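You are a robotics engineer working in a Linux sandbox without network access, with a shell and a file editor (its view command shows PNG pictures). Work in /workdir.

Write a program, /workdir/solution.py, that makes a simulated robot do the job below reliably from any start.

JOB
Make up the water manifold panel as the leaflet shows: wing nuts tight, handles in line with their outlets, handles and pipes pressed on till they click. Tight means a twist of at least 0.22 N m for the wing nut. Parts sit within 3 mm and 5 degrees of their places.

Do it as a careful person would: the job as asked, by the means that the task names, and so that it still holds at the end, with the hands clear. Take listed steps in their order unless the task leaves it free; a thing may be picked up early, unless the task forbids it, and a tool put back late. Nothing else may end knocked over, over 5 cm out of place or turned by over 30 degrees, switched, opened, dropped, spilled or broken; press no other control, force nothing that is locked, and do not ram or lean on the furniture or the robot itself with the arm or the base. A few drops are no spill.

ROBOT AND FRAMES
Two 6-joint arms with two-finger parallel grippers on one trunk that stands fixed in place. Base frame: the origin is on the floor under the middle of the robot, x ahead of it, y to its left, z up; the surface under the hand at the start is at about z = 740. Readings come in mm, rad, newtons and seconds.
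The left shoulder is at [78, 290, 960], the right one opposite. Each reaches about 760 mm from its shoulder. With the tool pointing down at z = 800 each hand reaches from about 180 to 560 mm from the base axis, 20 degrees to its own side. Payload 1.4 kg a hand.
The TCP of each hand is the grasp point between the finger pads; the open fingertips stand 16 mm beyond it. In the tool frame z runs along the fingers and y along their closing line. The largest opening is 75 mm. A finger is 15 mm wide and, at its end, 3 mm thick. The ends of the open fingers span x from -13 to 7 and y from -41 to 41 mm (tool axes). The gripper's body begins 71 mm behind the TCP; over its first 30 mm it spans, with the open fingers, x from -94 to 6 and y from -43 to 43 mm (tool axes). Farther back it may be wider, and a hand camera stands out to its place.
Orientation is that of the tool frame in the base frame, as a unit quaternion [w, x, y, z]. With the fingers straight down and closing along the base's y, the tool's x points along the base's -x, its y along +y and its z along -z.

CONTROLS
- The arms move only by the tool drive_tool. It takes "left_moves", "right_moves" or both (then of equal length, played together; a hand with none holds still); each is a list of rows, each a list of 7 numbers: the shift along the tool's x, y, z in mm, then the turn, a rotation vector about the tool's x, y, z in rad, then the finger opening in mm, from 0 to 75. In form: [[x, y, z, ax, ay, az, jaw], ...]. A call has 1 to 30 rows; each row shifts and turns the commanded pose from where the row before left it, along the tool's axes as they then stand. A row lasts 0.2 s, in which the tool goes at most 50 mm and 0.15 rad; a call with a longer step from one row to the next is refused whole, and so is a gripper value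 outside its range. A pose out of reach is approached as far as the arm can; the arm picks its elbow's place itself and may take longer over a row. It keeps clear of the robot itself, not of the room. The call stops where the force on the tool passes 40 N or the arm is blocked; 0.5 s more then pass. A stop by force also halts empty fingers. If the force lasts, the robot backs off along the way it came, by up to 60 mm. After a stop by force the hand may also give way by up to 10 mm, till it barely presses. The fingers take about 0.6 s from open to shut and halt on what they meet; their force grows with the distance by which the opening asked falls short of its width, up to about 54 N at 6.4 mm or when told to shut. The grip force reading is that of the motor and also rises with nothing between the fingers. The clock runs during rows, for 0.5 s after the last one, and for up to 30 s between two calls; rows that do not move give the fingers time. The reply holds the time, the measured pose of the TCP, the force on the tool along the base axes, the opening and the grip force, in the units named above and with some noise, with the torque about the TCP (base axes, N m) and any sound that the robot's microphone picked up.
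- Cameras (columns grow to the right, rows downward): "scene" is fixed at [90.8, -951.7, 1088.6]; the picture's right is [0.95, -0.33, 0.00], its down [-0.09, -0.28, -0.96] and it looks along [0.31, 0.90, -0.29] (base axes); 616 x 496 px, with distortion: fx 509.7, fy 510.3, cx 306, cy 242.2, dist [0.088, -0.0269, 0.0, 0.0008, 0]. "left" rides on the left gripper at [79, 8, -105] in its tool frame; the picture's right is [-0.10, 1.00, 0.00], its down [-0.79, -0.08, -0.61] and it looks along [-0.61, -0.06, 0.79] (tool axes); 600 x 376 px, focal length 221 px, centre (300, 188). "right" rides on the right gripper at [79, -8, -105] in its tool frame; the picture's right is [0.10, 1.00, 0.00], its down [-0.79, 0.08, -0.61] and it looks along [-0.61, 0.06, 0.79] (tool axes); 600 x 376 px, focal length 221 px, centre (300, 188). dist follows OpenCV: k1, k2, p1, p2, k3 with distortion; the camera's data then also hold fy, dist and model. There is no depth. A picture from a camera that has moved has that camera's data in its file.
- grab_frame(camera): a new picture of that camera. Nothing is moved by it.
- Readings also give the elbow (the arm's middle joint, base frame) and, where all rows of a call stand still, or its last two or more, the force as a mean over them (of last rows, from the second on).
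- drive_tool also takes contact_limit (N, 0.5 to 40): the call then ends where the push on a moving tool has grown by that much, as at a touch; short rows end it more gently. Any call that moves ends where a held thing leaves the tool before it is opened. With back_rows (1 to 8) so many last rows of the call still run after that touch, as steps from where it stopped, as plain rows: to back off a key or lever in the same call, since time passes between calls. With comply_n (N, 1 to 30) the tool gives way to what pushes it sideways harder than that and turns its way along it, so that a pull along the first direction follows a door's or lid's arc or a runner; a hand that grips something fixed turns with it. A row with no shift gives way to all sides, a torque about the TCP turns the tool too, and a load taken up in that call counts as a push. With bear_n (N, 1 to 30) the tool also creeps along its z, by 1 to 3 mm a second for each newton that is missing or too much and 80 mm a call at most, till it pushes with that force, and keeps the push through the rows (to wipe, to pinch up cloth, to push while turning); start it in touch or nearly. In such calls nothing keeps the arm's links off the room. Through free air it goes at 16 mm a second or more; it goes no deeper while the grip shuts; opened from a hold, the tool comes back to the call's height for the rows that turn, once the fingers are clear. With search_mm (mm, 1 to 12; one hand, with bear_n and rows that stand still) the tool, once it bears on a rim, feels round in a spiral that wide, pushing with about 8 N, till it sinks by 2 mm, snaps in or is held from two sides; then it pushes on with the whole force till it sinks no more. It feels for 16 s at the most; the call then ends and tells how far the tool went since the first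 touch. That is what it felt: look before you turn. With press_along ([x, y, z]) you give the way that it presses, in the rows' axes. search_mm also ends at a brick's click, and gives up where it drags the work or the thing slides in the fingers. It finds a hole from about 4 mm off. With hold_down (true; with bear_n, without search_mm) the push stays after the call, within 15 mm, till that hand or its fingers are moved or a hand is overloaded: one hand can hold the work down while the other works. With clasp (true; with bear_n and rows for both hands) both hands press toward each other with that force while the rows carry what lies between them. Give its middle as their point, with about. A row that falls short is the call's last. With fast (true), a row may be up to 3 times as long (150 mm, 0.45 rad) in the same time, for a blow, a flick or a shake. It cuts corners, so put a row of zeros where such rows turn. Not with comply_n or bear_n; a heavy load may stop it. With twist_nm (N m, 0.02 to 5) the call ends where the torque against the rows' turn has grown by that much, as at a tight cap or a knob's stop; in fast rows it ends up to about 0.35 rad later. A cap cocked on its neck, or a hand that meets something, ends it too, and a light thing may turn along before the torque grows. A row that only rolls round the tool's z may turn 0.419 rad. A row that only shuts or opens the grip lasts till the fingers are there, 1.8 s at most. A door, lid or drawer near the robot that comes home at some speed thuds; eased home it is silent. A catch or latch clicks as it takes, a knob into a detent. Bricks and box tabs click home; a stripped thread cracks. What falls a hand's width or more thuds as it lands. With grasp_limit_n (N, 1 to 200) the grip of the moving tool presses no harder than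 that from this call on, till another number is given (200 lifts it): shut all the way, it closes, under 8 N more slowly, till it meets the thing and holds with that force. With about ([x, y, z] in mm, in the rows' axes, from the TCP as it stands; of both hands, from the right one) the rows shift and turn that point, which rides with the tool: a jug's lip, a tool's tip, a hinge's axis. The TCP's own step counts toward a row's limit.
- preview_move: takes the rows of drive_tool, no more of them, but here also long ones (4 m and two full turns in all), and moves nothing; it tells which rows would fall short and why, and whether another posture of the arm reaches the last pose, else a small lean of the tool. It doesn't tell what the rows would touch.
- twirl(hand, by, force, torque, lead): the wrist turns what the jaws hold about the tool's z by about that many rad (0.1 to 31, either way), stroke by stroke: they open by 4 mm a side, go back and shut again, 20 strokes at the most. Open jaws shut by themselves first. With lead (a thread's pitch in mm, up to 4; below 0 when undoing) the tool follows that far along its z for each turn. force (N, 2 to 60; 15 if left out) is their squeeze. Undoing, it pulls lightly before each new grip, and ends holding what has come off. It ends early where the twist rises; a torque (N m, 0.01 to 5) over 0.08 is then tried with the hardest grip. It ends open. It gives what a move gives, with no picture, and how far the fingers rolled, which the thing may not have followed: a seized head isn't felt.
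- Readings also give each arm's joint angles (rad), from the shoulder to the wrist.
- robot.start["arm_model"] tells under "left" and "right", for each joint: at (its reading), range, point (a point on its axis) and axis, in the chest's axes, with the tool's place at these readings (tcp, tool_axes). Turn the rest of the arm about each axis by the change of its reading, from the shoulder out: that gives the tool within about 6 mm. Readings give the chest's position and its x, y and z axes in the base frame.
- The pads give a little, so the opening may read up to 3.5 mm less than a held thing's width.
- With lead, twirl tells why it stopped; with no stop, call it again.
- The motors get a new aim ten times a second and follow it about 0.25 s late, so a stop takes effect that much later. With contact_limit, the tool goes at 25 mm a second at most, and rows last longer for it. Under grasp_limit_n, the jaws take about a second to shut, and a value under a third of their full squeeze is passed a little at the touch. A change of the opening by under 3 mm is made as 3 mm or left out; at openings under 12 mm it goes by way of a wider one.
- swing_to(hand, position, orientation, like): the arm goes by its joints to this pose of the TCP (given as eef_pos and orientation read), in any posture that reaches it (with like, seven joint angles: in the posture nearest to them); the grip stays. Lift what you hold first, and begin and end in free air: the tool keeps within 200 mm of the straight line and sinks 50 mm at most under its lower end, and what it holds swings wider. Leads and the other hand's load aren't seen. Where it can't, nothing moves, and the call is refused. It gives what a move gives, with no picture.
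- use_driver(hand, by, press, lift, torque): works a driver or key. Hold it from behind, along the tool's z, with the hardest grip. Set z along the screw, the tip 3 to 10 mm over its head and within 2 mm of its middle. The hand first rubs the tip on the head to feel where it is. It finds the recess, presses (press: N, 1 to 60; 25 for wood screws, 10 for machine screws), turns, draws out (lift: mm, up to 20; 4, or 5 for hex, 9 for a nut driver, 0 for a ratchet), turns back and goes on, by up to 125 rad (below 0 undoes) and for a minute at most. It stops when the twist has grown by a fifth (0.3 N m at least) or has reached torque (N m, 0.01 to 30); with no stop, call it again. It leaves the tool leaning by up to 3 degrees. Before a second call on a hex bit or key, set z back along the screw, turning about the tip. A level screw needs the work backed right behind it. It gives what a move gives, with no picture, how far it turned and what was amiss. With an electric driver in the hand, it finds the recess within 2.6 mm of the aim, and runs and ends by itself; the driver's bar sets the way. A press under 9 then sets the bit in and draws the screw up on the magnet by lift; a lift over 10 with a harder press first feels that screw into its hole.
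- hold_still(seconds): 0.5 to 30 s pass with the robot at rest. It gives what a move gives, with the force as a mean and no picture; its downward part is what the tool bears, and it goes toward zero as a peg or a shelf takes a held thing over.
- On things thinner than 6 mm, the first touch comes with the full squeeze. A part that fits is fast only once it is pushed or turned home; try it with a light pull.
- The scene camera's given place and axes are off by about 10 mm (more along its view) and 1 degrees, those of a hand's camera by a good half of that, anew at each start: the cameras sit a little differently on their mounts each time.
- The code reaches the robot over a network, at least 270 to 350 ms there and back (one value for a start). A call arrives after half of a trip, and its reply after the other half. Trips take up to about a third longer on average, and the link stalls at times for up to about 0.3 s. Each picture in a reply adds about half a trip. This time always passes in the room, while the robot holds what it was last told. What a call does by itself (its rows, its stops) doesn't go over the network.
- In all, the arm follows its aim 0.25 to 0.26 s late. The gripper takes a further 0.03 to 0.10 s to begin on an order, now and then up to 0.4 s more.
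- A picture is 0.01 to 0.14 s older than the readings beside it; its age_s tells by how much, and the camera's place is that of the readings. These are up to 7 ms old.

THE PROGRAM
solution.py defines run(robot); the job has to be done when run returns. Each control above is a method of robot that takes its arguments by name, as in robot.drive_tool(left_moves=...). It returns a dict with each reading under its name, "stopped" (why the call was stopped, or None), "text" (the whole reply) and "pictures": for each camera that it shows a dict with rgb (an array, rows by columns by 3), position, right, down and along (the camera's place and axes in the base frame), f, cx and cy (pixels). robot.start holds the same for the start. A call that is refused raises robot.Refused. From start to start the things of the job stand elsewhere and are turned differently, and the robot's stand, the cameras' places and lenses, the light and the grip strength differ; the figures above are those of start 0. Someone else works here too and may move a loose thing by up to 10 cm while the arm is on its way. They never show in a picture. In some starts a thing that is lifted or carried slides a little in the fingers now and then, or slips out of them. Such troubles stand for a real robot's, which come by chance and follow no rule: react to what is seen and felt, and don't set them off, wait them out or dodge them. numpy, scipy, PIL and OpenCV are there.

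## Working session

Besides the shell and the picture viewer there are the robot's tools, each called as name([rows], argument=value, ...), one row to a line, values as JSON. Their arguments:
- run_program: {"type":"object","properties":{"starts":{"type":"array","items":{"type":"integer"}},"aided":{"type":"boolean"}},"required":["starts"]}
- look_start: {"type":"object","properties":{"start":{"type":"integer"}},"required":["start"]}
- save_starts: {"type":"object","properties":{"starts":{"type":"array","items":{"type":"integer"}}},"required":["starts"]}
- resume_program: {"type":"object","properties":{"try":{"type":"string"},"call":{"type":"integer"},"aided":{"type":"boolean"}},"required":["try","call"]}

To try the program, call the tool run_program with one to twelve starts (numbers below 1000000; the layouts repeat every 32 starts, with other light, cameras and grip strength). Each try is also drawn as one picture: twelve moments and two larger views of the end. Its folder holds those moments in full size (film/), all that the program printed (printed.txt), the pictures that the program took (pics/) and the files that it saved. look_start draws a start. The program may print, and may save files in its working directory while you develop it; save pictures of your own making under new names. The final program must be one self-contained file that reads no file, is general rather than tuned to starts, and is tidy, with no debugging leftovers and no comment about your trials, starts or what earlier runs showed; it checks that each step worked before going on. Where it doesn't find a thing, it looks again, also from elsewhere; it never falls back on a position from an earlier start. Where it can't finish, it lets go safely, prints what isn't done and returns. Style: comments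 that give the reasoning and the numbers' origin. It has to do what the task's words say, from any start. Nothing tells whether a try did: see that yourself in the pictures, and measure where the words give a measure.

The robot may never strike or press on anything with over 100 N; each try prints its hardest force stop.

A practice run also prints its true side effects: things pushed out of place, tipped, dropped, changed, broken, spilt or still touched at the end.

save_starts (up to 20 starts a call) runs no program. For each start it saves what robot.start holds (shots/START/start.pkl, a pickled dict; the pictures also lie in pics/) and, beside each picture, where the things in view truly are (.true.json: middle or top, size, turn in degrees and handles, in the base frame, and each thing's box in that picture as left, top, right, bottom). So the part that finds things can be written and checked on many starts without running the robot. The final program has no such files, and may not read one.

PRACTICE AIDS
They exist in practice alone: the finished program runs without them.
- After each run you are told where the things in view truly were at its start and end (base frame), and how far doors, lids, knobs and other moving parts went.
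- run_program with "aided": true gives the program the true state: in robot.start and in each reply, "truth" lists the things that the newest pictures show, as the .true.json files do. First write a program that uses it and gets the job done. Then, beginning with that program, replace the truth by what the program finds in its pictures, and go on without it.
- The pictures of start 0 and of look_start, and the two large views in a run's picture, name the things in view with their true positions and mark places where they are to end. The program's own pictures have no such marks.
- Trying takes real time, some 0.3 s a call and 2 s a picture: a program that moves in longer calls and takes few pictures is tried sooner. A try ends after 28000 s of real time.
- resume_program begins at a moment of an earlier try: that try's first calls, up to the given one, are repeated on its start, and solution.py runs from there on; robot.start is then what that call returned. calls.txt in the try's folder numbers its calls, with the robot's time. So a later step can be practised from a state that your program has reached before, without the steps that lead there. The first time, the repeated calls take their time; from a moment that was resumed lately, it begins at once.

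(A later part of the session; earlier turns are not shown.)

```bash
cd /workdir && cat src/world.py
```

```text
# ---------------------------------------------------------------- where things are

def adjoint(T):
    """Turns a small motion (turn, shift) in T's own axes into one about the base's origin."""
    A = np.zeros((6, 6))
    A[:3, :3] = A[3:, 3:] = T[:3, :3]
    A[3:, :3] = np.cross(np.eye(3), T[:3, 3]) @ T[:3, :3]
    return A


def nudge(step):
    return pose(rot(step[:3]), step[3:])


def spread(up, yaw, tilt, level, height):
    """The covariance of a pose, from its deviations about and along an axis and across it."""
    along = np.outer(up, up)
    across = np.eye(3) - along
    return block_diag(yaw ** 2 * along + tilt ** 2 * across, height ** 2 * along + level ** 2 * across)


def scatter(cov, count):
    scale = np.sqrt(np.diag(cov).clip(1e-18))
    size, axes = np.linalg.eigh(cov / np.outer(scale, scale))
    return DICE.normal(size=(count, len(cov))) * np.sqrt(size.clip(0)) @ axes.T * scale


class Thing:
    """A rigid body whose pose is kept relative to its carrier: the room, another thing or a hand."""

    def __init__(self, world, name, shape, size=6, rough=False):
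        self.world, self.name, self.shape, self.rough = world, name, shape, rough
        self.local, self.carrier = None, None
        self.slot = world.allot(self, size)

    @property
    def T(self):
        return self.local if self.carrier is None else self.carrier.T @ self.local

    def shift(self, step):
        if len(step) and self.local is not None:
            self.local = self.local @ nudge(step)

    def jacobian(self):
        J = np.zeros((6, len(self.world.P))) if self.carrier is None else self.carrier.jacobian()
        if self.slot.stop > self.slot.start:
            J[:, self.slot] = adjoint(self.T)
        return J

    def put(self, T, cov, carrier=None):
        """Starts the estimate afresh at this pose in the base frame."""
        self.carrier, self.local = carrier, T if carrier is None else inv(carrier.T) @ T
        P = self.world.P
        P[self.slot] = P[:, self.slot] = 0
        P[self.slot, self.slot] = cov

    def loosen(self, cov):
        self.world.P[self.slot, self.slot] += cov


class Ghost:
    """A shape at a pose relative to a thing, outside the filter."""

    def __init__(self, shape, local, carrier):
        self.shape, self.local, self.carrier = shape, local, carrier

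    @property
    def T(self):
        return self.carrier.T @ self.local


class Limb:
    """An arm as it truly stands: the readings, corrected by what its pictures have shown.

    The errors are the base's pose, each joint's zero and give under weight, a passing
    error in each joint that fades as the arm moves on, and the camera's seat."""
    BASE, ZERO, GIVE, PLAY, MOUNT = (slice(i, i + 6) for i in range(0, 30, 6))
    USUAL = np.r_[0, -0.015, 0, 0, 0, 0, np.zeros(6), 0, 0.001, 0.001, 0.008, 0.015, 0.005, np.zeros(12)]
    SIGMA = np.r_[[0.015] * 3, [6] * 3, [0.03] * 6, 0, 0.001, 0.002, 0.008, 0.01, 0.01,
                  0.0015, 0.0015, 0.0015, 0.003, 0.003, 0.003, [0.008] * 3, [5.5] * 3]
    MASSES = 1.5, 1.0, 0.5, 0.4, 0.7   # kg, upper arm to gripper, as is usual for such an arm

    def __init__(self, world, start, hand):
        self.world, self.hand = world, hand
        self.chain = Chain(start, hand)
        self.mount = inv(self.chain.home) @ camera_pose(start['pictures'][hand])
        self.slot = world.allot(self, 30)
        self.play = slice(self.slot.start + self.PLAY.start, self.slot.start + self.PLAY.stop)
        self.error = self.USUAL.copy()
        world.P[self.slot, self.slot] = np.diag(self.SIGMA ** 2)
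        self.q = self.q_seen = self.chain.at.copy()
        self.load, self._T, self.balance = 0.0, None, np.ones(3, "f4")
        self.opening = np.inf
        self.fingers, self.palm = Thing(world, 'fingers', None, 0), Thing(world, 'palm', palm_shape(), 0, rough=True)
        for part in self.fingers, self.palm:
            part.carrier, part.local = self, np.eye(4)
        self.set(self.q, start[hand + '_opening'])

    def set(self, q, opening=None):
        self.q, self._T = np.array(q), None
        if opening is not None and abs(opening - self.opening) > 0.05:
            self.opening, self.fingers.shape = opening, fingers_shape(max(opening, 0))

    def shift(self, step):
        self.error, self._T = self.error + step, None

    def _joints(self, q):
        F = np.array(self.chain.frames(q))
        points = np.einsum('jab,jb->ja', F[:, :3, :3], self.chain.point) + F[:, :3, 3]
        return points, np.einsum('jab,jb->ja', F[:, :3, :3], self.chain.axis), F[-1] @ self.chain.home

    def _torques(self, q):
        """What gravity puts on each joint, in N m."""
        p, axes, T = self._joints(q)
        centres = np.array([(p[1] + p[2]) / 2, (p[2] + p[3]) / 2, p[4], p[5], carry(T, np.array([[-40, 0, -95]]))[0], T[:3, 3]])
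        weight = np.array([*self.MASSES, self.load])[:, None] * -9.81e-3 * UP
        return np.array([np.cross(centres[max(j - 1, 0):] - p[j], weight[max(j - 1, 0):]).sum(0) @ axes[j] for j in range(6)])

    def _bend(self, q):
        return self.error[self.ZERO] + self.error[self.PLAY] + self.error[self.GIVE] * self._torques(q)

    def _base(self):
        foot = pose(None, self.chain.point[0])
        return foot @ nudge(self.error[self.BASE]) @ inv(foot)

    def true(self, q):
        return self._base() @ self.chain.fk(q + self._bend(q))

    def reading(self, T):
        """The joint readings at which the tool truly has this pose."""
        true = self.chain.ik(inv(self._base()) @ T)[0]
        return true - self._bend(true - self._bend(true))

    def room(self, T):
        """How far from the joints' limits these true poses are, in rad."""
        true, _ = self.chain.ik(inv(self._base()) @ T)
        q = true - self._bend(self.q)
        limits = np.minimum(q - self.chain.lo, self.chain.hi - q).min(-1)
        return np.minimum(limits, q[..., 2] - self.chain.zero[2] - 0.4)   # a nearly straight elbow cannot be placed finely

    @property
    def T(self):
        if self._T is None:
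            self._T = self.true(self.q)
        return self._T

    @property
    def lens(self):
        return self.mount @ nudge(self.error[self.MOUNT])

    @property
    def camera(self):
        return self.T @ self.lens

    def jacobian(self, camera=False):
        p, axes, _ = self._joints(self.q + self._bend(self.q))
        joints = adjoint(self._base()) @ np.hstack([axes, np.cross(p, axes)]).T
        J = np.zeros((6, len(self.world.P)))
        J[:, self.slot] = np.hstack([adjoint(self._base() @ pose(None, self.chain.point[0])), joints,
                                     joints * self._torques(self.q), joints, adjoint(self.camera) * camera])
        return J

    def loosen(self, times):
        self.world.P[self.play, self.play] += np.diag((times * self.SIGMA[self.PLAY]) ** 2)

    def age(self):
        """Lets the passing error fade by the way that the arm has gone since the last picture."""
        keep = 0.95 * np.exp(-np.linalg.norm(self.q - self.q_seen) / 0.5)
        self.q_seen = self.q.copy()
        self.world.P[self.play] *= keep
        self.world.P[:, self.play] *= keep
        self.loosen(np.sqrt(1 - keep ** 2))
        self.error[self.PLAY] *= keep
        self._T = None


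def camera_pose(picture):
    axes = np.array([picture['right'], picture['down'], picture['along']]).T
    return pose(Rot.from_matrix(axes).as_matrix(), picture['position'])


# The tint of each stuff (red against green, yellow against blue) and how far it strays.
TINTS = {RED: (0.35, 0.23, 0.13, 0.13), BLUE: (-0.09, -0.28, 0.06, 0.11), WOOD: (0.08, 0.17, 0.04, 0.055),
         MAT: (-0.01, 0.035, 0.03, 0.05), GREY: (0.02, 0.045, 0.035, 0.05), STEEL: (0.03, 0.05, 0.06, 0.09),
         BRASS: (0.12, 0.32, 0.09, 0.12), BLACK: (0.015, 0.04, 0.04, 0.055), HAND: (0.01, 0.01, 0.09, 0.12)}


def tint(rgb):
    r, g, b = np.moveaxis(np.asarray(rgb, 'f4'), -1, 0)
    total = r + g + b + 12   # the 12 calms the grain in the darkest pixels
    return np.stack([(r - g) / total, (r + g - 2 * b) / total / 3 ** 0.5], -1)


class View:
    """One picture of a hand's camera."""

    def __init__(self, limb, picture):
        self.limb, self.rgb = limb, np.ascontiguousarray(picture['rgb'][..., :3])
        self.f = picture['f']
        self.centre = np.array([picture['cx'], picture['cy']]) - 0.5   # pixel centres lie on whole numbers
        self.size = np.array(self.rgb.shape[1::-1])
        self.q = limb.chain.ik(camera_pose(picture) @ inv(limb.mount))[0]
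        self.report = {}   # for each thing the share of its edges that were matched, and their length

    @property
    def floats(self):
        return self.rgb.astype('f4')

    def anchor(self, thing):
        """Keeps the camera's pose relative to a thing, so that it follows later corrections."""
        self.ground, self.local = thing, inv(thing.T) @ self.limb.camera
        self.fingers = [Ghost(part.shape, inv(thing.T) @ part.T, thing) for part in (self.limb.fingers, self.limb.palm)]

    @property
    def camera(self):
        return self.ground.T @ self.local

    def share(self, *things):
        """The matched share of these things' edges, or None where too little of them is in sight."""
        seen = np.array([self.report[t] for t in things if t in self.report]).reshape(-1, 2)
        return np.average(seen[:, 0], weights=seen[:, 1]) if seen[:, 1].sum() > 25 else None

    def project(self, p):
        return p[..., :2] / np.maximum(p[..., 2:], 1) * self.f + self.centre

    def rays(self, uv):
        return unit(np.concatenate([(uv - self.centre) / self.f, np.ones(uv.shape[:-1] + (1,))], -1))

    def inside(self, uv, margin=2):
        return ((uv >= margin) & (uv <= self.size - 1 - margin)).all(-1)


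def cast(things, eye, rays):
    """Distance, stuff, normal and index of the thing that each ray meets first."""
    depth, stuff = np.full(len(rays), np.inf), np.zeros(len(rays), int)
    normal, which = np.zeros_like(rays), np.full(len(rays), -1)
    for k, thing in enumerate(things):
        T = thing.T
        d, s, n = thing.shape.cast((eye - T[:3, 3]) @ T[:3, :3], rays @ T[:3, :3])
        first = d < depth
        depth[first], stuff[first], normal[first], which[first] = d[first], s[first], n[first] @ T[:3, :3].T, k
    return depth, stuff, normal, which


class Edges:
    """The things' edges as a camera should see them, and the edges near them in its picture."""

    def __init__(self, view, things, reach):
        C, scenery = view.limb.camera, things + [t for t in view.limb.world.things() if t not in things]
        found = []
        for k, thing in enumerate(things):
            M = inv(C) @ thing.T
            e = thing.shape.edges[thing.shape.outline(inv(M)[:3, 3])]
            p = carry(M, e[:, 0])
            uv = view.project(p)
            run = view.project(p + e[:, 1] @ M[:3, :3].T) - uv
            found.append(np.c_[np.full(len(p), k), p, uv, run][(p[:, 2] > 25) & view.inside(uv, 3)])
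        a = np.vstack(found)
        length = np.linalg.norm(a[:, 6:], axis=1) + 1e-9
        n = a[:, [7, 6]] * [1, -1] / length[:, None]
        uv = a[:, 4:6]
        rays = view.rays(np.vstack([uv, uv - 0.9 * n, uv + 0.9 * n])) @ C[:3, :3].T
        depth, stuff, normal, which = cast(scenery, C[:3, 3], rays)
        stuff, normal, which = stuff.reshape(3, -1), normal.reshape(3, -1, 3), which.reshape(3, -1)
        border = stuff[1] != stuff[2]
        crease = ~border & ((normal[1] * normal[2]).sum(1) < 0.5) & (stuff[1] != HAND)
        keep = (depth[:len(a)] > np.linalg.norm(a[:, 1:4], axis=1) - 0.5) & (border | crease)
        keep &= (which[1:] == a[:, 0]).any(0) & ~np.array([t.rough for t in scenery] + [False])[which[1:]].any(0)
        self.which, self.uv, self.n = a[keep, 0].astype(int), uv[keep], n[keep]
        self.stuff, self.border = stuff[1:, keep], border[keep]
        # Neighbours closer than 2.5 pixels tell the same; creases are often rounded and count less.
        self.weight = np.minimum(length[keep] / 2.5, 1) * np.where(self.border, 1, 0.2)
        p = a[keep, 1:4]
        pull = np.c_[self.n, -(self.n * p[:, :2]).sum(1) / p[:, 2]] * view.f / p[:, 2:] @ C[:3, :3].T
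        self.points = carry(C, p)
        self.J = np.c_[np.cross(self.points, pull), pull]   # pixels across the edge for a motion about the origin
        if len(p):
            self._search(view, reach)

    def _search(self, view, reach):
        t = np.arange(-np.ceil(reach) - 3, np.ceil(reach) + 3.1, 0.5)
        at = (self.uv[:, None] + self.n[:, None] * t[:, None]).astype('f4')
        line = cv2.remap(view.floats, at, None, cv2.INTER_CUBIC, borderMode=cv2.BORDER_REPLICATE).clip(0)
        slope = np.linalg.norm(gaussian_filter1d(line, 1.3, 1, order=1), axis=2) * 2
        smooth = gaussian_filter1d(line, 1.3, 1)
        tints = tint(smooth * view.limb.balance)
        left, mid, right = slope[:, 4:-6], slope[:, 5:-5], slope[:, 6:-4]
        self.offset = t[5:-5] + (0.25 * (left - right) / np.minimum(left + right - 2 * mid, -1e-3)).clip(-0.3, 0.3)
        # An edge counts by its contrast, and by how well the colours 2 pixels to either side suit the model.
        faint = 2.5 + 0.025 * smooth[:, 5:-5].sum(2)
        self.score = ((mid >= left) & (mid > right)) * mid ** 2 / (mid ** 2 + faint ** 2)
        table = np.array([TINTS.get(s, (0, 0, 9, 9)) for s in range(HAND + 1)], 'f4')
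        sides, usual = (tints[:, 1:-9], tints[:, 9:-1]), table[self.stuff][:, :, None]
        wanted = (usual[1] - usual[0])[..., :2] * (usual[..., 2:] < 1).all(0)
        size = (wanted ** 2).sum(2) + 1e-9
        for seen, own, toward in zip(sides, usual, (wanted, -wanted)):
            off = seen - own[..., :2]
            off -= toward * ((off * toward).sum(2) / size).clip(0, 0.35)[..., None]   # colour bleeds over an edge
            self.score *= (0.08 + np.exp(-0.5 * ((off / own[..., 2:]) ** 2).sum(2))).clip(0, 0.5) / 0.5
        darker = (self.stuff[0] == HAND) * 1. - (self.stuff[1] == HAND)   # the fingers are darker than most things
        self.score *= np.where(darker[:, None] * (smooth[:, 9:-1] - smooth[:, 1:-9]).sum(2) < 0, 0.3, 1)
        share = ((sides[1] - sides[0]) * wanted).sum(2) / size
        self.score *= np.where(size > 0.01, (share * 3.5).clip(0.03, 1), 1)

    def pick(self, expected, width):
        """Each sample's best edge within about this width of where it is expected, and its score."""
        vote = self.score * np.exp(-0.5 * ((self.offset - expected[:, None]) / width[:, None]) ** 2)
        best = np.arange(len(vote)), vote.argmax(1)
        return self.offset[best], self.score[best]

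    def trial(self, rows, mean, cov, doubt):
        """The motion that puts most samples on edges, by ever narrower random trials, and that share."""
        J, middle = self.J[rows], self.score.shape[1] // 2
        x, width = mean + scatter(cov, int(min(500 * doubt, 5000))), min(0.6 * doubt, 3.5)
        while True:
            table = gaussian_filter1d(maximum_filter1d(self.score[rows], 2 * int(width * 1.3) + 1, 1), width, 1)
            table[:, [0, -1]] = 0
            at = np.rint(2 * x @ J.T + middle).astype(int).clip(0, 2 * middle)
            share = table[np.arange(len(J)), at] @ self.weight[rows] / self.weight[rows].sum()
            x = x[np.argsort(-share)[:50]]
            if width < 0.9:
                return x[0], share.max()
            near = np.linalg.solve(np.eye(6) + cov @ J.T @ J * 6 / len(J) / width ** 2, cov)
            x, width = np.vstack([x, np.repeat(x, 30, 0) + scatter(near, 1500)]), width * 0.75


class World:
    """One Kalman filter over the errors of both arms and the poses of all things."""

    def __init__(self):
        self.P, self.members = np.zeros((0, 0)), []

    def allot(self, member, size):
        self.members.append(member)
        self.P = np.pad(self.P, (0, size))
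        return slice(len(self.P) - size, len(self.P))

    def things(self):
        return [m for m in self.members if isinstance(m, Thing) and m.local is not None]

    def shift(self, step):
        for member in self.members:
            member.shift(step[member.slot])

    def save(self):
        return self.P.copy(), [m.error.copy() if isinstance(m, Limb) else m.local for m in self.members]

    def restore(self, saved):
        self.P = saved[0].copy()
        for member, state in zip(self.members, saved[1]):
            if isinstance(member, Limb):
                member.shift(state - member.error)
            else:
                member.local = state

    def _solve(self, H, b):
        used = np.nonzero(H.any(0))[0]
        gain = self.P[:, used] @ np.linalg.inv(np.eye(len(used)) + H[np.ix_(used, used)] @ self.P[np.ix_(used, used)])
        return gain @ b[used], gain @ H[np.ix_(used, used)] @ self.P[used]

    def measure(self, J, miss, sigma):
        """A plain update: rows J of the state miss what was measured by so much."""
        step, gained = self._solve(J.T @ J / sigma ** 2, J.T @ miss / sigma ** 2)
        self.shift(step)
        self.P -= (gained + gained.T) / 2

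    def _guess(self, edges, groups):
        """A first estimate for the fit: the things are tried in turn, the largest first."""
        P, estimate = self.P.copy(), np.zeros(len(self.P))
        for thing, rows, A in sorted(groups, key=lambda group: -edges.weight[group[1]].sum()):
            rows = np.nonzero(rows & edges.border)[0]
            rows = rows[::len(rows) // 150 + 1]
            mean, cov, J = A @ estimate, A @ P @ A.T, edges.J[rows]
            doubt = np.sqrt(((J @ cov) * J).sum() / max(len(rows), 1))
            if doubt > 0.8 and len(rows) > 12:
                motion, share = edges.trial(rows, mean, cov, doubt)
                if share > 0.3:
                    H = 12 * J.T @ J / len(rows)
                    gain = P @ A.T @ np.linalg.solve(H @ cov + np.eye(6), H)
                    estimate, P = estimate + gain @ (motion - mean), P - gain @ A @ P
        return estimate

    def fit(self, view, things, rounds=2, reach=18):
        """Fits the things' edges to a picture; returns each one's matched share and edge length."""
        limb = view.limb
        total, gained, width, report = np.zeros(len(self.P)), 0 * self.P, 3.5, {}
        for turn in range(rounds):
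            edges = Edges(view, things, 3 if turn else reach)
            if not len(edges.uv):
                break
            lens = limb.jacobian(camera=True)
            groups = [(things[k], edges.which == k, things[k].jacobian() - lens) for k in np.unique(edges.which)]
            estimate = total if turn else self._guess(edges, groups)
            doubt, expected = np.zeros((2, len(edges.uv)))
            for thing, rows, A in groups:
                doubt[rows] = ((edges.J[rows] @ (A @ self.P @ A.T)) * edges.J[rows]).sum(1)
                expected[rows] = edges.J[rows] @ (A @ (estimate - total))
            doubt = 1 + 2 * np.sqrt(doubt.clip(0))
            for _ in range(4):
                near = np.minimum(doubt, width)
                offset, score = edges.pick(expected, near)
                weight = edges.weight * score / (1 + (2 * (offset - expected) / near) ** 2) ** 2 / 0.5 ** 2
                weight *= edges.border | (near < 2)
                H, b = np.zeros_like(self.P), np.zeros(len(self.P))
                for thing, rows, A in groups:
                    JW = edges.J[rows].T * weight[rows]
                    info = JW @ edges.J[rows]
                    soft = np.linalg.inv(np.eye(6) + info @ self._shared(edges.points[rows], view))
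                    H += A.T @ soft @ info @ A
                    b += A.T @ soft @ JW @ offset[rows]
                estimate, gained = self._solve(H, b + H @ total)
                for thing, rows, A in groups:
                    expected[rows] = edges.J[rows] @ (A @ (estimate - total))
                width = max(width * 0.85, 1.2)
            self.shift(estimate - total)
            total = estimate
            offset, score = edges.pick(expected, np.ones(len(expected)))
            good = np.minimum(score * 2, 1) * (abs(offset - expected) < 1)
            report = {thing: (np.average(good[rows], weights=edges.weight[rows]), edges.weight[rows].sum() * 2.5)
                      for thing, rows, A in groups}
        self.P -= (gained + gained.T) / 2
        return report

    def even_out(self, view):
        """Sets the camera's white balance so that the mat has its usual tint."""
        uv = np.mgrid[10:view.size[0]:12, 5:view.size[1]:12].reshape(2, -1).T
        C = view.limb.camera
        mat = uv[cast(self.things(), C[:3, 3], view.rays(uv) @ C[:3, :3].T)[1] == MAT]
        if len(mat) > 40:
            rgb = view.floats[mat[:, 1], mat[:, 0]] + 4
            gains = np.array([0.34, 0.35, 0.31]) / np.median(rgb / rgb.sum(1, keepdims=True), 0)
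            view.limb.balance += 0.4 * (gains.clip(0.85, 1.15) - view.limb.balance).astype('f4')

    @staticmethod
    def _shared(points, view):
        """The error that all edges of a thing share in one picture (blur, light, my models): 0.25 pixel."""
        middle = points.mean(0)
        sight = middle - view.limb.camera[:3, 3]
        mm = 0.25 * np.linalg.norm(sight) / view.f
        size = points.std(0).sum() * 1.5 + 3
        A = adjoint(pose(None, middle))
        deep = max(mm * np.linalg.norm(sight) / size, mm)
        return A @ spread(unit(sight), 0.5 * mm / size, mm / size, mm, deep) @ A.T
```

```bash
cd /workdir && cat src/plan.py exp/debug.py exp/full.py tools/lg.py tools/mk.sh
```

```text
# ---------------------------------------------------------------- grips and routes

X, Y, Z = np.eye(3)
NEVER = 1e3   # the cost of what cannot be done


def round_about(axis, first, angles):
    return [spin(axis, a) @ first for a in np.radians(angles)]


class Kind:
    """A sort of part: its shape, how it can lie, what turns leave it the same, and how it can be held.

    A pinch is a point of the part, the closing lines through it, its width there, how far
    beyond the TCP that point may lie, and a cost that grows as the hold gets less sure.
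    grips[i, k] is the tool's pose in the part's axes: the i-th way to hold it, in its k-th like copy.
    least is the share of its edges that a search must match; grey parts match other things more easily."""
    CLEAR = 5   # mm between each open finger and the part

    def __init__(self, name, shape, rests, same, pinches, least=0.35, mass=0.0):
        self.name, self.shape, self.least, self.mass = name, shape, least, mass
        self.rests = [self.resting(spin(X, np.radians(a))) for a in rests]
        self.same = np.array([pose(R, shape.middle * Z - R @ (shape.middle * Z)) for R in same])
        self.flip = pose(spin(X, np.pi), shape.middle - spin(X, np.pi) @ shape.middle)
        self.pattern = Pattern(shape)
        grips = []
        for point, lines, width, depths, cost in pinches:
            for y in lines:
                for z in round_about(y, unit(np.cross(y, np.cross(y, Z)) if abs(y[2]) < 0.9 else X), range(0, 360, 10)):
                    R = np.array([np.cross(y, z), y, z]).T
                    # The pad's middle lies 2 mm to the fingers' wide side; near their tips it holds less well.
                    grips += [(pose(R, point - R @ [-2 + max(d - 10, 0) / 2, 0, d]), width, d, cost + max(d - 6, 0) ** 2 / 40) for d in depths]
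        T, width, depth, cost = map(np.array, zip(*grips))
        fits = shape.depth(carry(T, skin(width)), 1).max(1) < 0.8
        for way in (0, 8, 16, 28):
            fits[fits] = shape.depth(carry(backed(T[fits], way), skin(width[fits] + 2 * self.CLEAR)), 3).max(1) < -2
        self.grips, self.width, self.depth, self.cost = self.same @ T[fits, None], width[fits], depth[fits], cost[fits]
        self.opening = self.width + 2 * self.CLEAR

    def resting(self, R):
        """The pose in which the part, turned so, touches a plane with its middle over the origin."""
        return pose(R, np.r_[-(R @ self.shape.middle)[:2], -(self.shape.corners @ R[2]).min()])


def manifold_kind(colour):
    side = 1 if colour == RED else -1
    # The middle branch lies under the centre of mass; the body offers room between the branches.
    pinches = [(np.array([side * x, 0, 0]), round_about(X, k * Y, range(-30, 31, 10)), 20.3, (8,), 0) for x in (33, 41) for k in (1, -1)]
    pinches += [(np.array([0, y, 0]), round_about(Y, k * X, range(-30, 31, 10)), 30.4, (8,), 0.6) for y in (25, -25) for k in (1, -1)]
    return Kind('hot manifold' if colour == RED else 'cold manifold', manifold_shape(colour), (0,), [np.eye(3)], pinches, 0.4, 0.3)


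def bar_kind():
    pinches = [(np.array([x, 0, z]), [Y], 16, (8, 11, 12.5), abs(x) / 60) for x in (-45, -36, -26, 0, 26, 36, 45) for z in (3.5, 8.5)]
    pinches += [(np.array([0, 0, 6]), [Z], 12, (8, 11), 0)]
    return Kind('clamp bar', bar_shape(), (0, 90), [spin(Z, a) @ spin(X, b) for a in (0, np.pi) for b in (0, np.pi)], pinches, 0.48)


def nut_kind():
    pinches = [(np.array([0, 0, 6.5]), [Y], 14.8, (8, 11), 0), (np.array([0, 0, 14.5]), [X], 37.6, (8, 10.5, 12.5), 0.3)]
    return Kind('wing nut', nut_shape(), (0, 90), [np.eye(3), spin(Z, np.pi)], pinches, 0.53)


def handle_kind(colour):
    pinches = [(np.array([0, 0, 10]), [Y], 16, (7, 10, 12), 0), (np.array([0, 0, 10]), [X], 39.6, (7, 10, 12), 0.1),
               (np.array([0, 0, 8.5]), [Z, -Z], 17, (10,), 0.1)]
    return Kind('red handle' if colour == RED else 'blue handle', handle_shape(colour), (0, 87, 180),
                [np.eye(3), spin(Z, np.pi)], pinches)


def pipe_kind(colour):
    pinches = [(np.array([0, 0, 72]), [X], 16, (0, 9), 0)]
    same = [spin(Z, a) @ spin(X, b) for a in np.radians(range(0, 360, 15)) for b in (0, np.pi)]
    return Kind('red pipe' if colour == RED else 'blue pipe', pipe_shape(colour), (0, 90), same, pinches, 0.42)


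def lean_of(T):
    return np.arccos(np.clip(-T[..., 2, 2], -1, 1))


def pose_costs(arm, relief, T, opening, rise):
    """What it costs to have the open hand at each of these poses, and to get to and from them."""
    shape, opening, T = T.shape[:-2], np.broadcast_to(opening, T.shape[:-2]).ravel(), T.reshape(-1, 4, 4)
    lean, cost = lean_of(T), np.full(len(T), 2 * NEVER)
    # The gripper's body meets the bench at a lean of about 55 degrees; only higher up can it lean more.
    ok = np.nonzero(lean < np.minimum(0.95 + (T[:, 2, 3] - BOARD_Z).clip(0) / 150, 1.5))[0]
    room, slack = np.full((2, len(T)), 9.)
    for way in (lambda T: T, lambda T: backed(T, 35), lambda T: moved(T, rise * UP)):
        room[ok] = np.minimum(room[ok], arm.reaches(way(T[ok]), relief))
        ok = ok[room[ok] > 0.04]
    for way in (0, 14, 35):
        slack[ok] = np.minimum(slack[ok], relief.slack(backed(T[ok], way), opening[ok]))
        cost[ok] = NEVER + 0.55 - slack[ok]   # tells a search how near it has come
        ok = ok[slack[ok] > 0.55]
    # A closing line that slopes shoves the part with its lower finger.
    cost[ok] = (lean[ok] / 0.6) ** 2 + 1.2 / slack[ok] ** 2 + 0.08 / room[ok] + 3 * T[ok, 2, 1] ** 2
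    return cost.reshape(shape)


def picks(arm, relief, part):
    """For each way to hold the part: the cost and the pose of the best pick where it lies.

    In a tight place the hand may stand somewhat askew or aside, as the shutting jaws square the part."""
    kind = part.kind
    way, copy = np.nonzero(arm.room(part.T @ kind.grips) > -0.3)
    way, copy = (index[lean_of(part.T @ kind.grips[way, copy]) < 1.6] for index in (way, copy))
    small = min(25 / kind.shape.radius, 1)
    usual = np.array([0.22, 0.07, 0.3 * small, 4, 3, 3, 4])   # turns, shifts and the gap beside each finger
    off, tried = np.zeros((len(way), 7)), []
    for turn in range(4):
        pinch = pose(None, [-2, 0, 10])
        T = part.T @ kind.grips[way, copy] @ pinch @ poses(rot(off[:, :3]), off[:, 3:6]) @ inv(pinch)
        opening = np.minimum(kind.width[way] + 2 * (kind.CLEAR + off[:, 6]), 75)
        cost = pose_costs(arm, relief, T, opening, 30) + ((off / usual) ** 2).sum(1)
        tried.append((way, cost, T))
        if not len(way) or cost.min() < 2 and not turn:
            break
        parents = np.repeat(np.argsort(cost)[:250], 14)
        way, copy = way[parents], copy[parents]
        off = (off[parents] + DICE.normal(size=(len(way), 7)) * usual * 0.7 ** (turn + 1)).clip(-1.8 * usual, 1.8 * usual)
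        off[:, 5] = np.maximum(off[:, 5], np.minimum(kind.depth[way] - 13, 0))   # the pads must still cover it
    way, cost, T = map(np.concatenate, zip(*tried))
    best = [(2 * NEVER, None)] * len(kind.grips)
    for i in np.argsort(-cost):
        best[way[i]] = cost[i], T[i]
    return best


def eased(places, grips, kind):
    """The poses in which to let a part go so that it settles at these places.

    A small part rights itself from about 40 degrees, so up to 18 of a strong lean are saved."""
    T = places @ grips
    tilt = (lean_of(T) - 0.45).clip(0, 0.31) * (kind.shape.radius < 30)
    R = rot(unit(np.cross(UP, T[..., :3, 2]) + 1e-9).reshape(-1, 3) * tilt.reshape(-1, 1)).reshape(T.shape[:-2] + (3, 3))
    middle = carry(places, kind.shape.middle[None])[..., 0, :]
    return poses(R, middle - np.einsum('...ij,...j->...i', R, middle) + (0.5 + 9 * tilt[..., None]) * UP) @ places


def resting_places(kind, spots):
    """The part in each way that it can lie, at each of these spots, turned in steps of 30 degrees."""
    return np.array([pose(spin(UP, a), spot) @ rest for spot in spots for rest in kind.rests for a in np.radians(range(0, 360, 30))])


class Route:
    """The cheapest way of a part to one of its goals, set down and gripped anew as often as needed."""
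    REGRIP = 4   # what one more stop on the way costs

    def __init__(self, part, picks, reliefs, goals, goal_costs, spots):
        kind, self.part, self.reliefs = part.kind, part, reliefs
        self.picks = picks
        self.places = {arm: np.broadcast_to(goals[:, None, None], (len(goals),) + kind.grips.shape) for arm in reliefs}
        self.then = {arm: goal_costs(arm, reliefs[arm], goals[:, None, None] @ kind.grips, kind.opening[:, None]) for arm in reliefs}
        self.goals = len(goals)
        self._choose()
        if self.cost > 2 * self.REGRIP and len(spots):
            self._add_stops(resting_places(kind, spots)[:, None, None])
            self._choose()

    def _costs(self, arm, T):
        return pose_costs(arm, self.reliefs[arm], T, self.part.kind.opening[:, None], 30)

    def _add_stops(self, stops):
        kind, arms = self.part.kind, list(self.reliefs)
        drops = eased(stops, kind.grips, kind)
        up = np.array([self._costs(arm, stops @ kind.grips).min(2) + kind.cost for arm in arms])
        down = np.array([self._costs(arm, drops @ kind.grips) + self.REGRIP for arm in arms])
        onward = np.array([self.then[arm].min((0, 2)) for arm in arms])
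        for _ in range(4):
            value = (up + onward[:, None]).min((0, 2))
            onward = np.minimum(onward, (down.min(3) + value[:, None]).min(1))
        self.stops = stops[:, 0, 0]
        for arm, costs in zip(arms, down):
            self.places[arm] = np.concatenate([self.places[arm], drops])
            self.then[arm] = np.concatenate([self.then[arm], costs + value[:, None, None]])

    def _choose(self):
        kind = self.part.kind
        totals = {arm: [pick[0] for pick in self.picks[arm]] + kind.cost + self.then[arm].min((0, 2)) for arm in self.reliefs}
        self.arm = arm = min(totals, key=lambda arm: totals[arm].min())
        self.way, self.cost = totals[arm].argmin(), totals[arm].min()
        then = self.then[arm][:, self.way]
        place, copy = np.unravel_index(then.argmin(), then.shape)
        if self.cost >= NEVER:
            return
        self.pick = inv(self.part.T) @ self.picks[arm][self.way][1]
        # Of the like copies of the grip, one is the pick's as the part lies, and one suits the next place.
        self.grip = min(kind.grips[self.way], key=lambda G: np.dot(apart(G, self.pick), (1, 100)))
        self.hold = kind.grips[self.way, copy]
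        self.goal = place if place < self.goals else None
        self.target = self.places[arm][place, self.way, copy]
        self.settled = self.target if place < self.goals else self.stops[place - self.goals]

# ---- development only
import pickle, time, os, sys, traceback, copy
np.set_printoptions(suppress=True, linewidth=200, precision=2)
LOG = dict(views=[], calls=[]); T0 = time.time(); NCALL = [0]; VERBOSE = [0]; START = [None]; BENCH = [None]
def say(*a):
    s = '[%d %.0fs] ' % (NCALL[0], time.time() - T0) + ' '.join(str(x) for x in a)
    open('trace.txt', 'a').write(s + '\n')
def err(A, B):
    return np.r_[A[:3, 3] - B[:3, 3], np.degrees(rotvec(A[:3, :3] @ B[:3, :3].T))].round(1)
class Spy:
    def __init__(s, r): s.r = r; s.start = r.start; s.Refused = r.Refused; s.truth = r.start.get('truth')
    def __getattr__(s, n):
        f = getattr(s.r, n)
        def g(**k):
            NCALL[0] += 1; out = f(**k)
            if out.get('truth'): s.truth = out['truth']
            LOG['calls'].append((NCALL[0], n, k, {a: b for a, b in out.items() if a not in ('pictures', 'text')}))
            if n != 'grab_frame':
                h = k.get('hand') or ('left' if 'left_moves' in k else 'right')
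                extra = [l for l in out['text'].split('\n') if not l.startswith(('time', 'left', 'right', 'chest', 'stopped'))]
                if VERBOSE[0] or out['stopped'] or extra:
                    say('   ', len(k.get(h + '_moves', [])), {a: b for a, b in k.items() if 'moves' not in a}, out.get(h + '_eef_pos'), 'F', out.get(h + '_mean force', out.get(h + '_force')), 'M', out.get(h + '_ft_torque'), 'o', out.get(h + '_opening'), (out['stopped'] or '')[:80], extra or '')
            return out
        return g
def state(b):
    m = b.world.members
    return dict(P=b.world.P.copy(), m=[{k: (('ref', m.index(v)) if any(v is x for x in m) else v) for k, v in t.__dict__.items()
        if k in ('local', 'carrier', 'error', 'q', 'q_seen', 'load', 'balance', 'aim', 'jaw', 'held', 'mount', 'seat', 'opening', 'width', 'home', 'misses', 'tight')} for t in m], leaflet=b.leaflet.local.copy())
def restore(b, s):
    if 'leaflet' in s: b.leaflet.local = s['leaflet']
    m = b.world.members; b.world.P = s['P'].copy() if 'P' in s else b.world.P
    for t, d in zip(m, s['m']):
        for k, v in d.items():
            if k != 'opening': setattr(t, k, m[v[1]] if isinstance(v, tuple) and len(v) and isinstance(v[0], str) and v[0] == 'ref' else v)
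        if 'opening' in d: t.set(t.q, d['opening'])
def mark(b, name):
    say('MARK', name); pickle.dump(dict(state(b), call=NCALL[0], start=START[0]), open('mark_%s.pkl' % name, 'wb'))
def short(t): return ''.join(w[:3] for w in t.name.split()[:2])
def hook(cls, name):
    def deco(g):
        f = getattr(cls, name); setattr(cls, name, lambda s, *a, **k: g(f, s, *a, **k))
    return deco
def log_view(b, v):
    st = state(b); del st['P']; LOG['views'].append(dict(copy.deepcopy(st), call=NCALL[0], hand=v.limb.hand, report={b.world.members.index(t): r for t, r in v.report.items()})); v.index = len(LOG['views']) - 1
def hooks():
    @hook(Lookout, '__init__')
    def _(f, b, robot): f(b, robot); BENCH[0] = b
    @hook(View, 'anchor')
    def _(f, v, thing):
        f(v, thing); b = BENCH[0]; log_view(b, v); arm = v.limb
        say(' look', v.index, arm.hand[0], ' '.join('%s %.2f' % (short(t), q) for t, (q, n) in v.report.items() if n > 25 and (q < .45 and t.name != 'fingers' or t is arm.held or t is b.panel or t is WATCH[0])), *[f(b, arm) for f in NOTE])
    @hook(Lookout, 'look')
    def _(f, b, arm, watch=None, *a, **k): WATCH[0] = watch; return f(b, arm, watch, *a, **k)
    @hook(Search, 'share')
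    def _(f, s, T):
        q = f(s, T); say(' search', s.kind.name, s.point.round(), '->', carry(T, s.kind.shape.middle[None])[0].round(), 'tilt %.0f' % np.degrees(np.arccos(T[2, 2].clip(-1, 1))), '%.2f' % q); return q
    for name in MORE: name()
WATCH = [None]; MORE = []; NOTE = []
def dump(): LOG['start'] = START[0]; pickle.dump(LOG, open('log.pkl', 'wb'))
RUN = run
def run(robot):
    r = Spy(robot); START[0] = robot.start; hooks()
    try: experiment(r)
    except Exception: print(traceback.format_exc()[-300:]); say(traceback.format_exc())
    dump(); print('calls', NCALL[0], 'secs', round(time.time() - T0), 'cpu', round(time.process_time()))
def resumed(robot, path, cls):
    s = pickle.load(open(path, 'rb')); now = robot.start; robot.start = START[0] = s['start']; b = cls(robot); restore(b, s); NCALL[0] = s['call']
    return b
def truth(b, word, near):
    c = [t for t in b.robot.truth or [] if word in t['name']]
    if not c: return None
    t = min(c, key=lambda t: np.linalg.norm(np.array(t['centre']) - near)); return t['centre'], t['yaw'], t['tilt']
_print = print; SEAT = [None]; NSTEP = [0]; TROUBLES = []
def rel(b, part):
    """truth of the part in the true panel's frame (middle), yaw and tilt"""
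    T = b.robot.truth or []; P = [t for t in T if 'panel' in t['name']]
    if P: b.true_panel = P[0]
    if not hasattr(b, 'true_panel'): return ''
    P = b.true_panel; words = part.name.split(); c = [t for t in T if all(w in t['name'] for w in words)]
    if not c: return ''
    R = spin(UP, np.radians(P['yaw'] + 90)); mine = carry(inv(b.panel.T), part.middle[None])[0]
    f = lambda t: (np.array(t['centre']) - [*P['centre'][:2], 772]) @ R
    t = min(c, key=lambda t: np.linalg.norm(f(t) - mine))
    return 'true-est %s yaw %d tilt %d' % ((f(t) - mine).round(1), (t['yaw'] - P['yaw'] + 90) % 180 - 90, t['tilt']) if np.linalg.norm(f(t) - mine) < 30 else 'true?'
def ms(b, part, seat): s, t, y = b.miss(part, seat); return '%s t%.1f y%.1f' % (s.round(1), t, y)
def job_hooks():
    global print
    def print(*a):
        say('PRINT', *a); TROUBLES.append(' '.join(map(str, a)).replace('Trying again: ', '')[:70])
    NOTE.append(lambda b, arm: (ms(b, arm.held, SEAT[0]) + ' ' + rel(b, arm.held)) if arm.held is not None and SEAT[0] is not None else rel(b, WATCH[0] or arm.held) if WATCH[0] or arm.held else '')
    @hook(Job, 'attempt')
    def _(f, b, step, *a):
        say('STEP', step.__name__, *[x.name for x in a[:1]]); f(b, step, *a)
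        if step.__name__ not in ('clear_way', 'finish'): NSTEP[0] += 1; mark(b, '%02d' % NSTEP[0]); dump()
    @hook(Hands, 'route')
    def _(f, b, part, *a):
        t = time.time(); r = f(b, part, *a)
        say('ROUTE', part.name, part.middle.round(), 'tilt %.0f cost %.1f' % (np.degrees(np.arccos(part.T[2, 2].clip(-1, 1))), r.cost), r.arm.hand, 'w', part.kind.width[r.way], 'd', part.kind.depth[r.way], 'lean', np.degrees([lean_of(part.T @ r.pick), lean_of(r.target @ r.hold)]).round(), 'goal', r.goal, r.target[:3, 3].round(), '%.0fs' % (time.time() - t)); return r
    @hook(Hands, 'take')
    def _(f, b, r): SEAT[0] = None; ROUTE[0] = r; f(b, r); ROUTE[0] = None
    @hook(Arm, 'grip')
    def _(f, a, o):
        r = ROUTE[0]; e = err(a.T, r.part.T @ r.pick) if r and o == 0 else None; f(a, o)
        if e is not None: say(' grip', e, a.opening)
    @hook(Hands, 'offer')
    def _(f, b, arm, seat, mouth): SEAT[0] = seat; f(b, arm, seat, mouth)
    @hook(Arm, 'settle')
    def _(f, a, T, shake=3, free=True):
        f(a, T, shake, free)
        if not free: say(' down', ms(BENCH[0], a.held, SEAT[0]) if SEAT[0] is not None else err(a.T, T), 'F', a.reply[a.hand + '_force'])
    @hook(Arm, 'drive')
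    def _(f, a, aims, rest=0, **how):
        out = f(a, aims, rest, **how)
        if len(aims) == 1 and rest == 3 and a.held is not None: say(' press', ms(BENCH[0], a.held, SEAT[0]), 'F', a.reply.get(a.hand + '_mean force'), 'lead', (a.aim[:3, 3] - a.read[:3, 3]).round(1), a.sounds)
        return out
    @hook(Job, 'check')
    def _(f, b, part, seat, *a): say('CHECK', part.name, ms(b, part, seat), rel(b, part)); f(b, part, seat, *a)
    @hook(Job, 'plan_stroke')
    def _(f, b, nut):
        p = f(b, nut); PLAN[0] = '%s w%.0f d%.0f lean %.0f plan %.2f' % (p[0].hand[0], nut.kind.width[p[1]], nut.kind.depth[p[1]], np.degrees(lean_of(nut.T @ p[2])), p[3][-1]); return p
    @hook(Job, 'stroke')
    def _(f, b, nut):
        out = f(b, nut); say('STROKE', PLAN[0], '%.2f' % out[0], out[1], 'z %.1f' % (inv(b.panel.T) @ nut.T)[2, 3], FOLLOW[0]); return out
    @hook(Arm, 'follow')
    def _(f, a, way, **how):
        out = f(a, way, **how); FOLLOW[0] = 'F %s M %s' % (a.reply[a.hand + '_force'], a.reply[a.hand + '_ft_torque']); return out
ROUTE = [None]; PLAN = [None]; FOLLOW = [None]
MORE.append(job_hooks)
def experiment(robot):
    try: RUN(robot)
    finally: _print(len(TROUBLES) - 1, 'troubles:', '; '.join(TROUBLES[:6] + TROUBLES[6:][-2:]))
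import sys,os,glob,json; os.chdir('/workdir'); sys.path.insert(0,'tools')
for f in 'head kin solid shapes world find space arm plan work hands job'.split():
    if os.path.exists(f'src/{f}.py'): exec(compile(open(f'src/{f}.py').read(),f'src/{f}.py','exec'))
exec(open('exp/debug.py').read())
from crops import grid
def say(*a): print(*a)
class Run:
    def __init__(s,name):
        s.dir=(glob.glob(f'runs/{name}')+glob.glob(f'runs/{name}*'))[0]; s.L=pickle.load(open(s.dir+'/log.pkl','rb')); s.start=s.L['start']; s._b=None
        s.pics=[c[0] for c in s.L['calls'] if c[1]=='grab_frame']; s.files=sorted((f for f in glob.glob(s.dir+'/pics/*.png') if not os.path.basename(f).startswith('000')),key=lambda f:int(os.path.basename(f).split('_')[0]))[-len(s.pics):]
    @property
    def b(s):
        if s._b is None: s._b=globals().get('Job',Lookout)(s)
        return s._b
    def picture(s,call):
        f=s.files[s.pics.index(call)]; p=json.load(open(f[:-4]+'.json')); p['rgb']=cv2.imread(f)[...,::-1]; return p
    def view(s,i):
        e=s.L['views'][i]; import copy; restore(s.b,copy.deepcopy(e)); a=s.b.arms[e['hand']=='right']; v=View(a,s.picture(e['call'])); v.anchor(s.b.panel if s.b.tray.local is None else s.b.tray); return v
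    def show(s,i,z=3,crop=(170,40,430,230),dots=True):
        v=s.view(i); im=overlay(s.b.world,v,z,crop=crop,dots=dots); cv2.putText(im,str(i),(3,18),0,.6,(255,255,0),2); return im
def overlay(w,v,s=3,things=None,crop=None,dots=True):
    things=things or [t for t in w.things() if t.name!='palm']
    e=Edges(v,things,3); im=cv2.resize(v.rgb[...,::-1],None,fx=s,fy=s,interpolation=cv2.INTER_CUBIC)
    im=(255*(im/255)**.75).astype('u1')
    if len(e.uv) and dots:
        o,sc=e.pick(np.zeros(len(e.uv)),np.ones(len(e.uv)))
        for u,a,b in zip(e.uv,o,sc): cv2.circle(im,tuple(((u+.5)*s).astype(int)),0 if s<3 else 1,(255,0,255) if abs(a)>1 else (0,255,0) if b>.3 else (0,255,255),-1)
    if crop: im=im[int(crop[1]*s):int(crop[3]*s),int(crop[0]*s):int(crop[2]*s)]
    return im[::-1,::-1].copy()
if __name__=='__main__':
    r=Run(sys.argv[1]); I=eval(sys.argv[2]); k=eval('dict(%s)'%(sys.argv[3] if len(sys.argv)>3 else '')); n=k.pop('n',2)
    cv2.imwrite('view/a.png',grid([r.show(i,**k) for i in I],n))
#!/bin/sh
# mk.sh [experiment]: builds solution.py (with the development hooks if an experiment is named)
cd /workdir
F=""; for f in head kin solid shapes world find space arm plan work hands job; do [ -f src/$f.py ] && F="$F src/$f.py"; done
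if [ -n "$1" ]; then cat $F exp/debug.py $(for e in "$@"; do echo exp/$e.py; done) > solution.py; else cat $F > solution.py; fi
python3 -m py_compile solution.py
```

```bash
cd /workdir && cut -c1-190 runs/020_start28/trace.txt | grep -n "" | sed -n '1,400p' | awk '/MARK 03/{p=1} p' | head -130
```

```text
68:[104 327s] MARK 03
69:[104 327s] STEP fit_bar clamp bar
70:[104 329s] ROUTE clamp bar [475. 239. 760.] tilt 180 cost 3.3 left w 16 d 11.0 lean [20. 20.] goal 0 [537.  -1. 812.] 1s
71:[106 336s]  look 37 l clabar 0.84 true-est [ 0.4 -1.   0.1] yaw -90 tilt 0
72:[108 340s]  look 38 l clabar 0.79 true-est [ 0.4 -1.   0.1] yaw -90 tilt 0
73:[110 344s]  grip [-1.9 -0.6 -0.2 -0.4  0.   0.1] 15.4
74:[112 349s]  look 39 l clabar 0.65 true-est [ 0.6 -0.3 -0.4] yaw -89 tilt 0
75:[114 360s]  look 40 l pan 0.78 clabar 0.74 [-0.8 -4.4 52.4] t0.7 y-0.9 true-est [-1.3  0.4  0.7] yaw -1 tilt 1
76:[116 367s]  look 41 l pan 0.77 clabar 0.72 [-3.5 -0.1 34.2] t1.0 y-0.0 true-est [-1.6 -0.9  0.9] yaw 0 tilt 1
77:[118 373s]  look 42 l pan 0.77 clabar 0.71 [-2.3  1.9 27.9] t1.0 y0.1 true-est [-1.8  0.1  1.2] yaw 0 tilt 1
78:[120 379s]  look 43 l pan 0.81 clabar 0.82 [ 6.  -2.6 31.2] t11.7 y-2.3 true-est [-6.2  0.6  4. ] yaw 0 tilt 1
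79:[121 388s]  down [ 0.9  1.7 21.5] t0.9 y-0.1 F [-5.3, 4.8, 0.4]
80:[122 397s]  down [ 1.   2.3 19.1] t0.9 y0.3 F [-0.8, -3.2, 6.3]
81:[123 406s]  down [2.2 1.6 9.5] t1.3 y0.4 F [-3.3, 2.3, 4.9]
82:[124 415s]  down [4.5 2.  3.8] t1.4 y0.5 F [-6.1, 5.6, 3.3]
83:[128 428s]  look 44 l pan 0.63 clabar 0.15 true?
84:[128 428s] PRINT Trying again: the clamp bar is not where I thought
85:[135 445s]  look 45 r pan 0.87 clabar 0.23 
86:[138 452s]  look 46 r pan 0.80 clabar 0.24 
87:[138 454s]  search clamp bar [537.  -0. 818.] -> [515.  15. 823.] tilt 23 0.35
88:[138 457s]  search clamp bar [451.   8. 780.] -> [465.   9. 798.] tilt 156 0.70
89:[141 470s]  look 47 l pan 0.78 
90:[143 476s]  look 48 l pan 0.80 clabar 0.36 
91:[143 477s]  search clamp bar [465.   9. 798.] -> [466.   9. 802.] tilt 159 0.60
92:[143 478s] ROUTE clamp bar [466.   9. 802.] tilt 159 cost 2.8 right w 16 d 8.0 lean [21.  0.] goal 1 [ 537. -184.  812.] 0s
93:[146 488s]  look 49 r pan 0.72 clabar 0.76 true-est [-1.   0.5 -0.6] yaw 6 tilt 26
94:[148 491s]  look 50 r pan 0.69 clabar 0.62 true-est [-2.6  0.2  0.4] yaw 6 tilt 26
95:[148 491s] PRINT Trying again: the clamp bar lies otherwise than I planned for
96:[150 497s] ROUTE clamp bar [469.   9. 800.] tilt 163 cost 2.6 right w 16 d 8.0 lean [17.  0.] goal 1 [ 537. -184.  812.] 1s
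97:[152 502s]  look 51 r pan 0.85 clabar 0.83 true-est [-2.   0.4  0.6] yaw 6 tilt 26
98:[154 506s]  look 52 r pan 0.86 clabar 0.74 true-est [-2.4  0.3  0.8] yaw 6 tilt 26
99:[156 512s]  grip [-0.5 -0.9 -0.1 -0.2  0.1  0. ] 15.4
100:[158 520s]  look 53 r pan 0.82 clabar 0.49 true-est [-3.2  0.1  0. ] yaw 6 tilt 26
101:[160 529s]  look 54 r pan 0.82 clabar 0.67 [-0.1  0.6 51.3] t3.3 y0.4 true-est [0.5 0.5 1.8] yaw 1 tilt 11
102:[162 535s]  look 55 r pan 0.79 clabar 0.74 [ 0.2  0.5 32.2] t0.5 y0.0 true-est [-0.2  0.5  1.9] yaw 0 tilt 7
103:[162 535s] PRINT Trying again: the clamp bar has turned in the fingers too far to be put in place
104:[171 557s]  look 56 r pan 0.84 clabar 0.87 true-est [-2.2 -0.1  1. ] yaw 6 tilt 26
105:[174 567s]  look 57 l pan 0.83 winnut 0.32 
106:[177 573s]  look 58 l pan 0.79 clabar 0.39 
107:[177 575s]  search clamp bar [467.  11. 799.] -> [466.  10. 800.] tilt 153 0.58
108:[177 575s] ROUTE clamp bar [466.  10. 800.] tilt 153 cost 3.5 right w 16 d 11.0 lean [27.  0.] goal 1 [ 538. -183.  812.] 0s
109:[180 587s]  look 59 r pan 0.87 clabar 0.75 true-est [-0.7  0.6  0.2] yaw 6 tilt 26
110:[182 591s]  look 60 r pan 0.75 clabar 0.69 true-est [-0.3  0.9 -0.3] yaw 6 tilt 26
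111:[184 595s]  grip [ 0.2  1.1  0.5  0.2 -0.1  0.1] 15.4
112:[186 602s]  look 61 r pan 0.78 clabar 0.28 true-est [-1.8 -0.4  0.7] yaw -1 tilt 29
113:[186 602s] PRINT Trying again: the clamp bar is not where I thought
114:[194 627s]  look 62 r pan 0.87 clabar 0.69 true-est [-0.3  0.7 -0.1] yaw 5 tilt 25
115:[197 637s]  look 63 l pan 0.84 
116:[199 643s]  look 64 l pan 0.69 
117:[199 645s]  search clamp bar [464.  11. 800.] -> [466.  11. 800.] tilt 155 0.52
118:[199 646s] ROUTE clamp bar [466.  11. 800.] tilt 155 cost 3.3 right w 16 d 8.0 lean [25.  0.] goal 1 [ 538. -183.  812.] 1s
119:[202 657s]  look 65 r pan 0.87 clabar 0.81 true-est [-2.6  1.1  0.9] yaw 5 tilt 25
120:[204 662s]  look 66 r pan 0.88 clabar 0.68 true-est [-3.   1.2  1.1] yaw 5 tilt 25
121:[206 668s]  grip [-0.4  0.7  1.7  0.  -0.2 -0.1] 15.6
122:[208 676s]  look 67 r pan 0.91 clabar 0.46 true-est [-3.1  1.  -0.6] yaw 3 tilt 25
123:[210 684s]  look 68 r pan 0.81 clabar 0.50 [ 3.4  0.2 52.4] t0.8 y-0.3 true-est [-3.3  1.8  0.7] yaw 2 tilt 11
124:[212 690s]  look 69 r pan 0.83 clabar 0.73 [-5.8 -0.1 33.8] t4.0 y-0.0 true-est [ 0.2  1.2 -0.7] yaw 2 tilt 10
125:[212 690s] PRINT Trying again: the clamp bar has turned in the fingers too far to be put in place
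126:[217 712s]     10 {'contact_limit': 7} [426.7, 15.0, 808.2] F [-0.4, 0.4, -0.5] M [0.05, -0.08, -0.01] o 15.3 stopped in row 10 (right hand): the force on the tool changed by as much as was 
127:[221 725s]  look 70 r pan 0.87 clabar 0.90 true-est [-2.4  0.6  2.1] yaw 4 tilt 26
128:[224 734s]  look 71 l pan 0.79 
129:[226 738s]  look 72 l pan 0.86 clabar 0.40 
130:[226 740s]  search clamp bar [471.  12. 799.] -> [469.  13. 799.] tilt 156 0.53
131:[226 741s] ROUTE clamp bar [469.  13. 799.] tilt 156 cost 2.8 right w 16 d 8.0 lean [24.  0.] goal 1 [ 538. -183.  812.] 1s
132:[229 751s]  look 73 r pan 0.74 clabar 0.81 true-est [-1.4 -0.5  1. ] yaw 4 tilt 26
133:[229 751s] PRINT Trying again: the clamp bar lies otherwise than I planned for
134:[231 755s] ROUTE clamp bar [470.  13. 800.] tilt 166 cost 2.5 right w 16 d 8.0 lean [14.  0.] goal 1 [ 538. -183.  812.] 1s
135:[233 759s]  look 74 r pan 0.87 clabar 0.82 true-est [-1.5 -0.6  1.3] yaw 4 tilt 26
136:[235 762s]  look 75 r pan 0.88 clabar 0.78 true-est [-1.5 -0.7  1.4] yaw 4 tilt 26
137:[237 765s]  grip [-0.7 -0.9 -1.1 -0.   0.2 -0.1] 15.4
138:[239 770s]  look 76 r pan 0.87 clabar 0.51 true-est [-1.9 -0.4  0.2] yaw 4 tilt 26
139:[241 776s]  look 77 r pan 0.83 clabar 0.57 [ 4.1  1.1 54.3] t5.5 y0.2 true-est [-2.5 -0.  -0.2] yaw -1 tilt 11
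140:[241 776s] PRINT Trying again: the clamp bar has turned in the fingers too far to be put in place
141:[241 776s] PRINT I give up after seven tries
142:[241 776s] STEP finish
143:[248 789s]     11 {'contact_limit': 7} [422.0, 10.8, 813.8] F [8.8, 7.0, -3.1] M [-0.01, 0.09, 0.01] o 15.4 stopped in row 7 (right hand): the force on the tool changed by as much as was a 
144:[252 793s]  look 78 r pan 0.89 clabar 0.91 true-est [-0.7 -0.6  0.6] yaw 4 tilt 25
145:[254 797s] PRINT Not done: red pipe not fitted, red pipe not fitted, red pipe not fitted, blue pipe not fitted, blue pipe not fitted, blue pipe not fitted, red handle not fitted, red handle 
146:[254 797s] PRINT calls 254 secs 797 cpu 118
```

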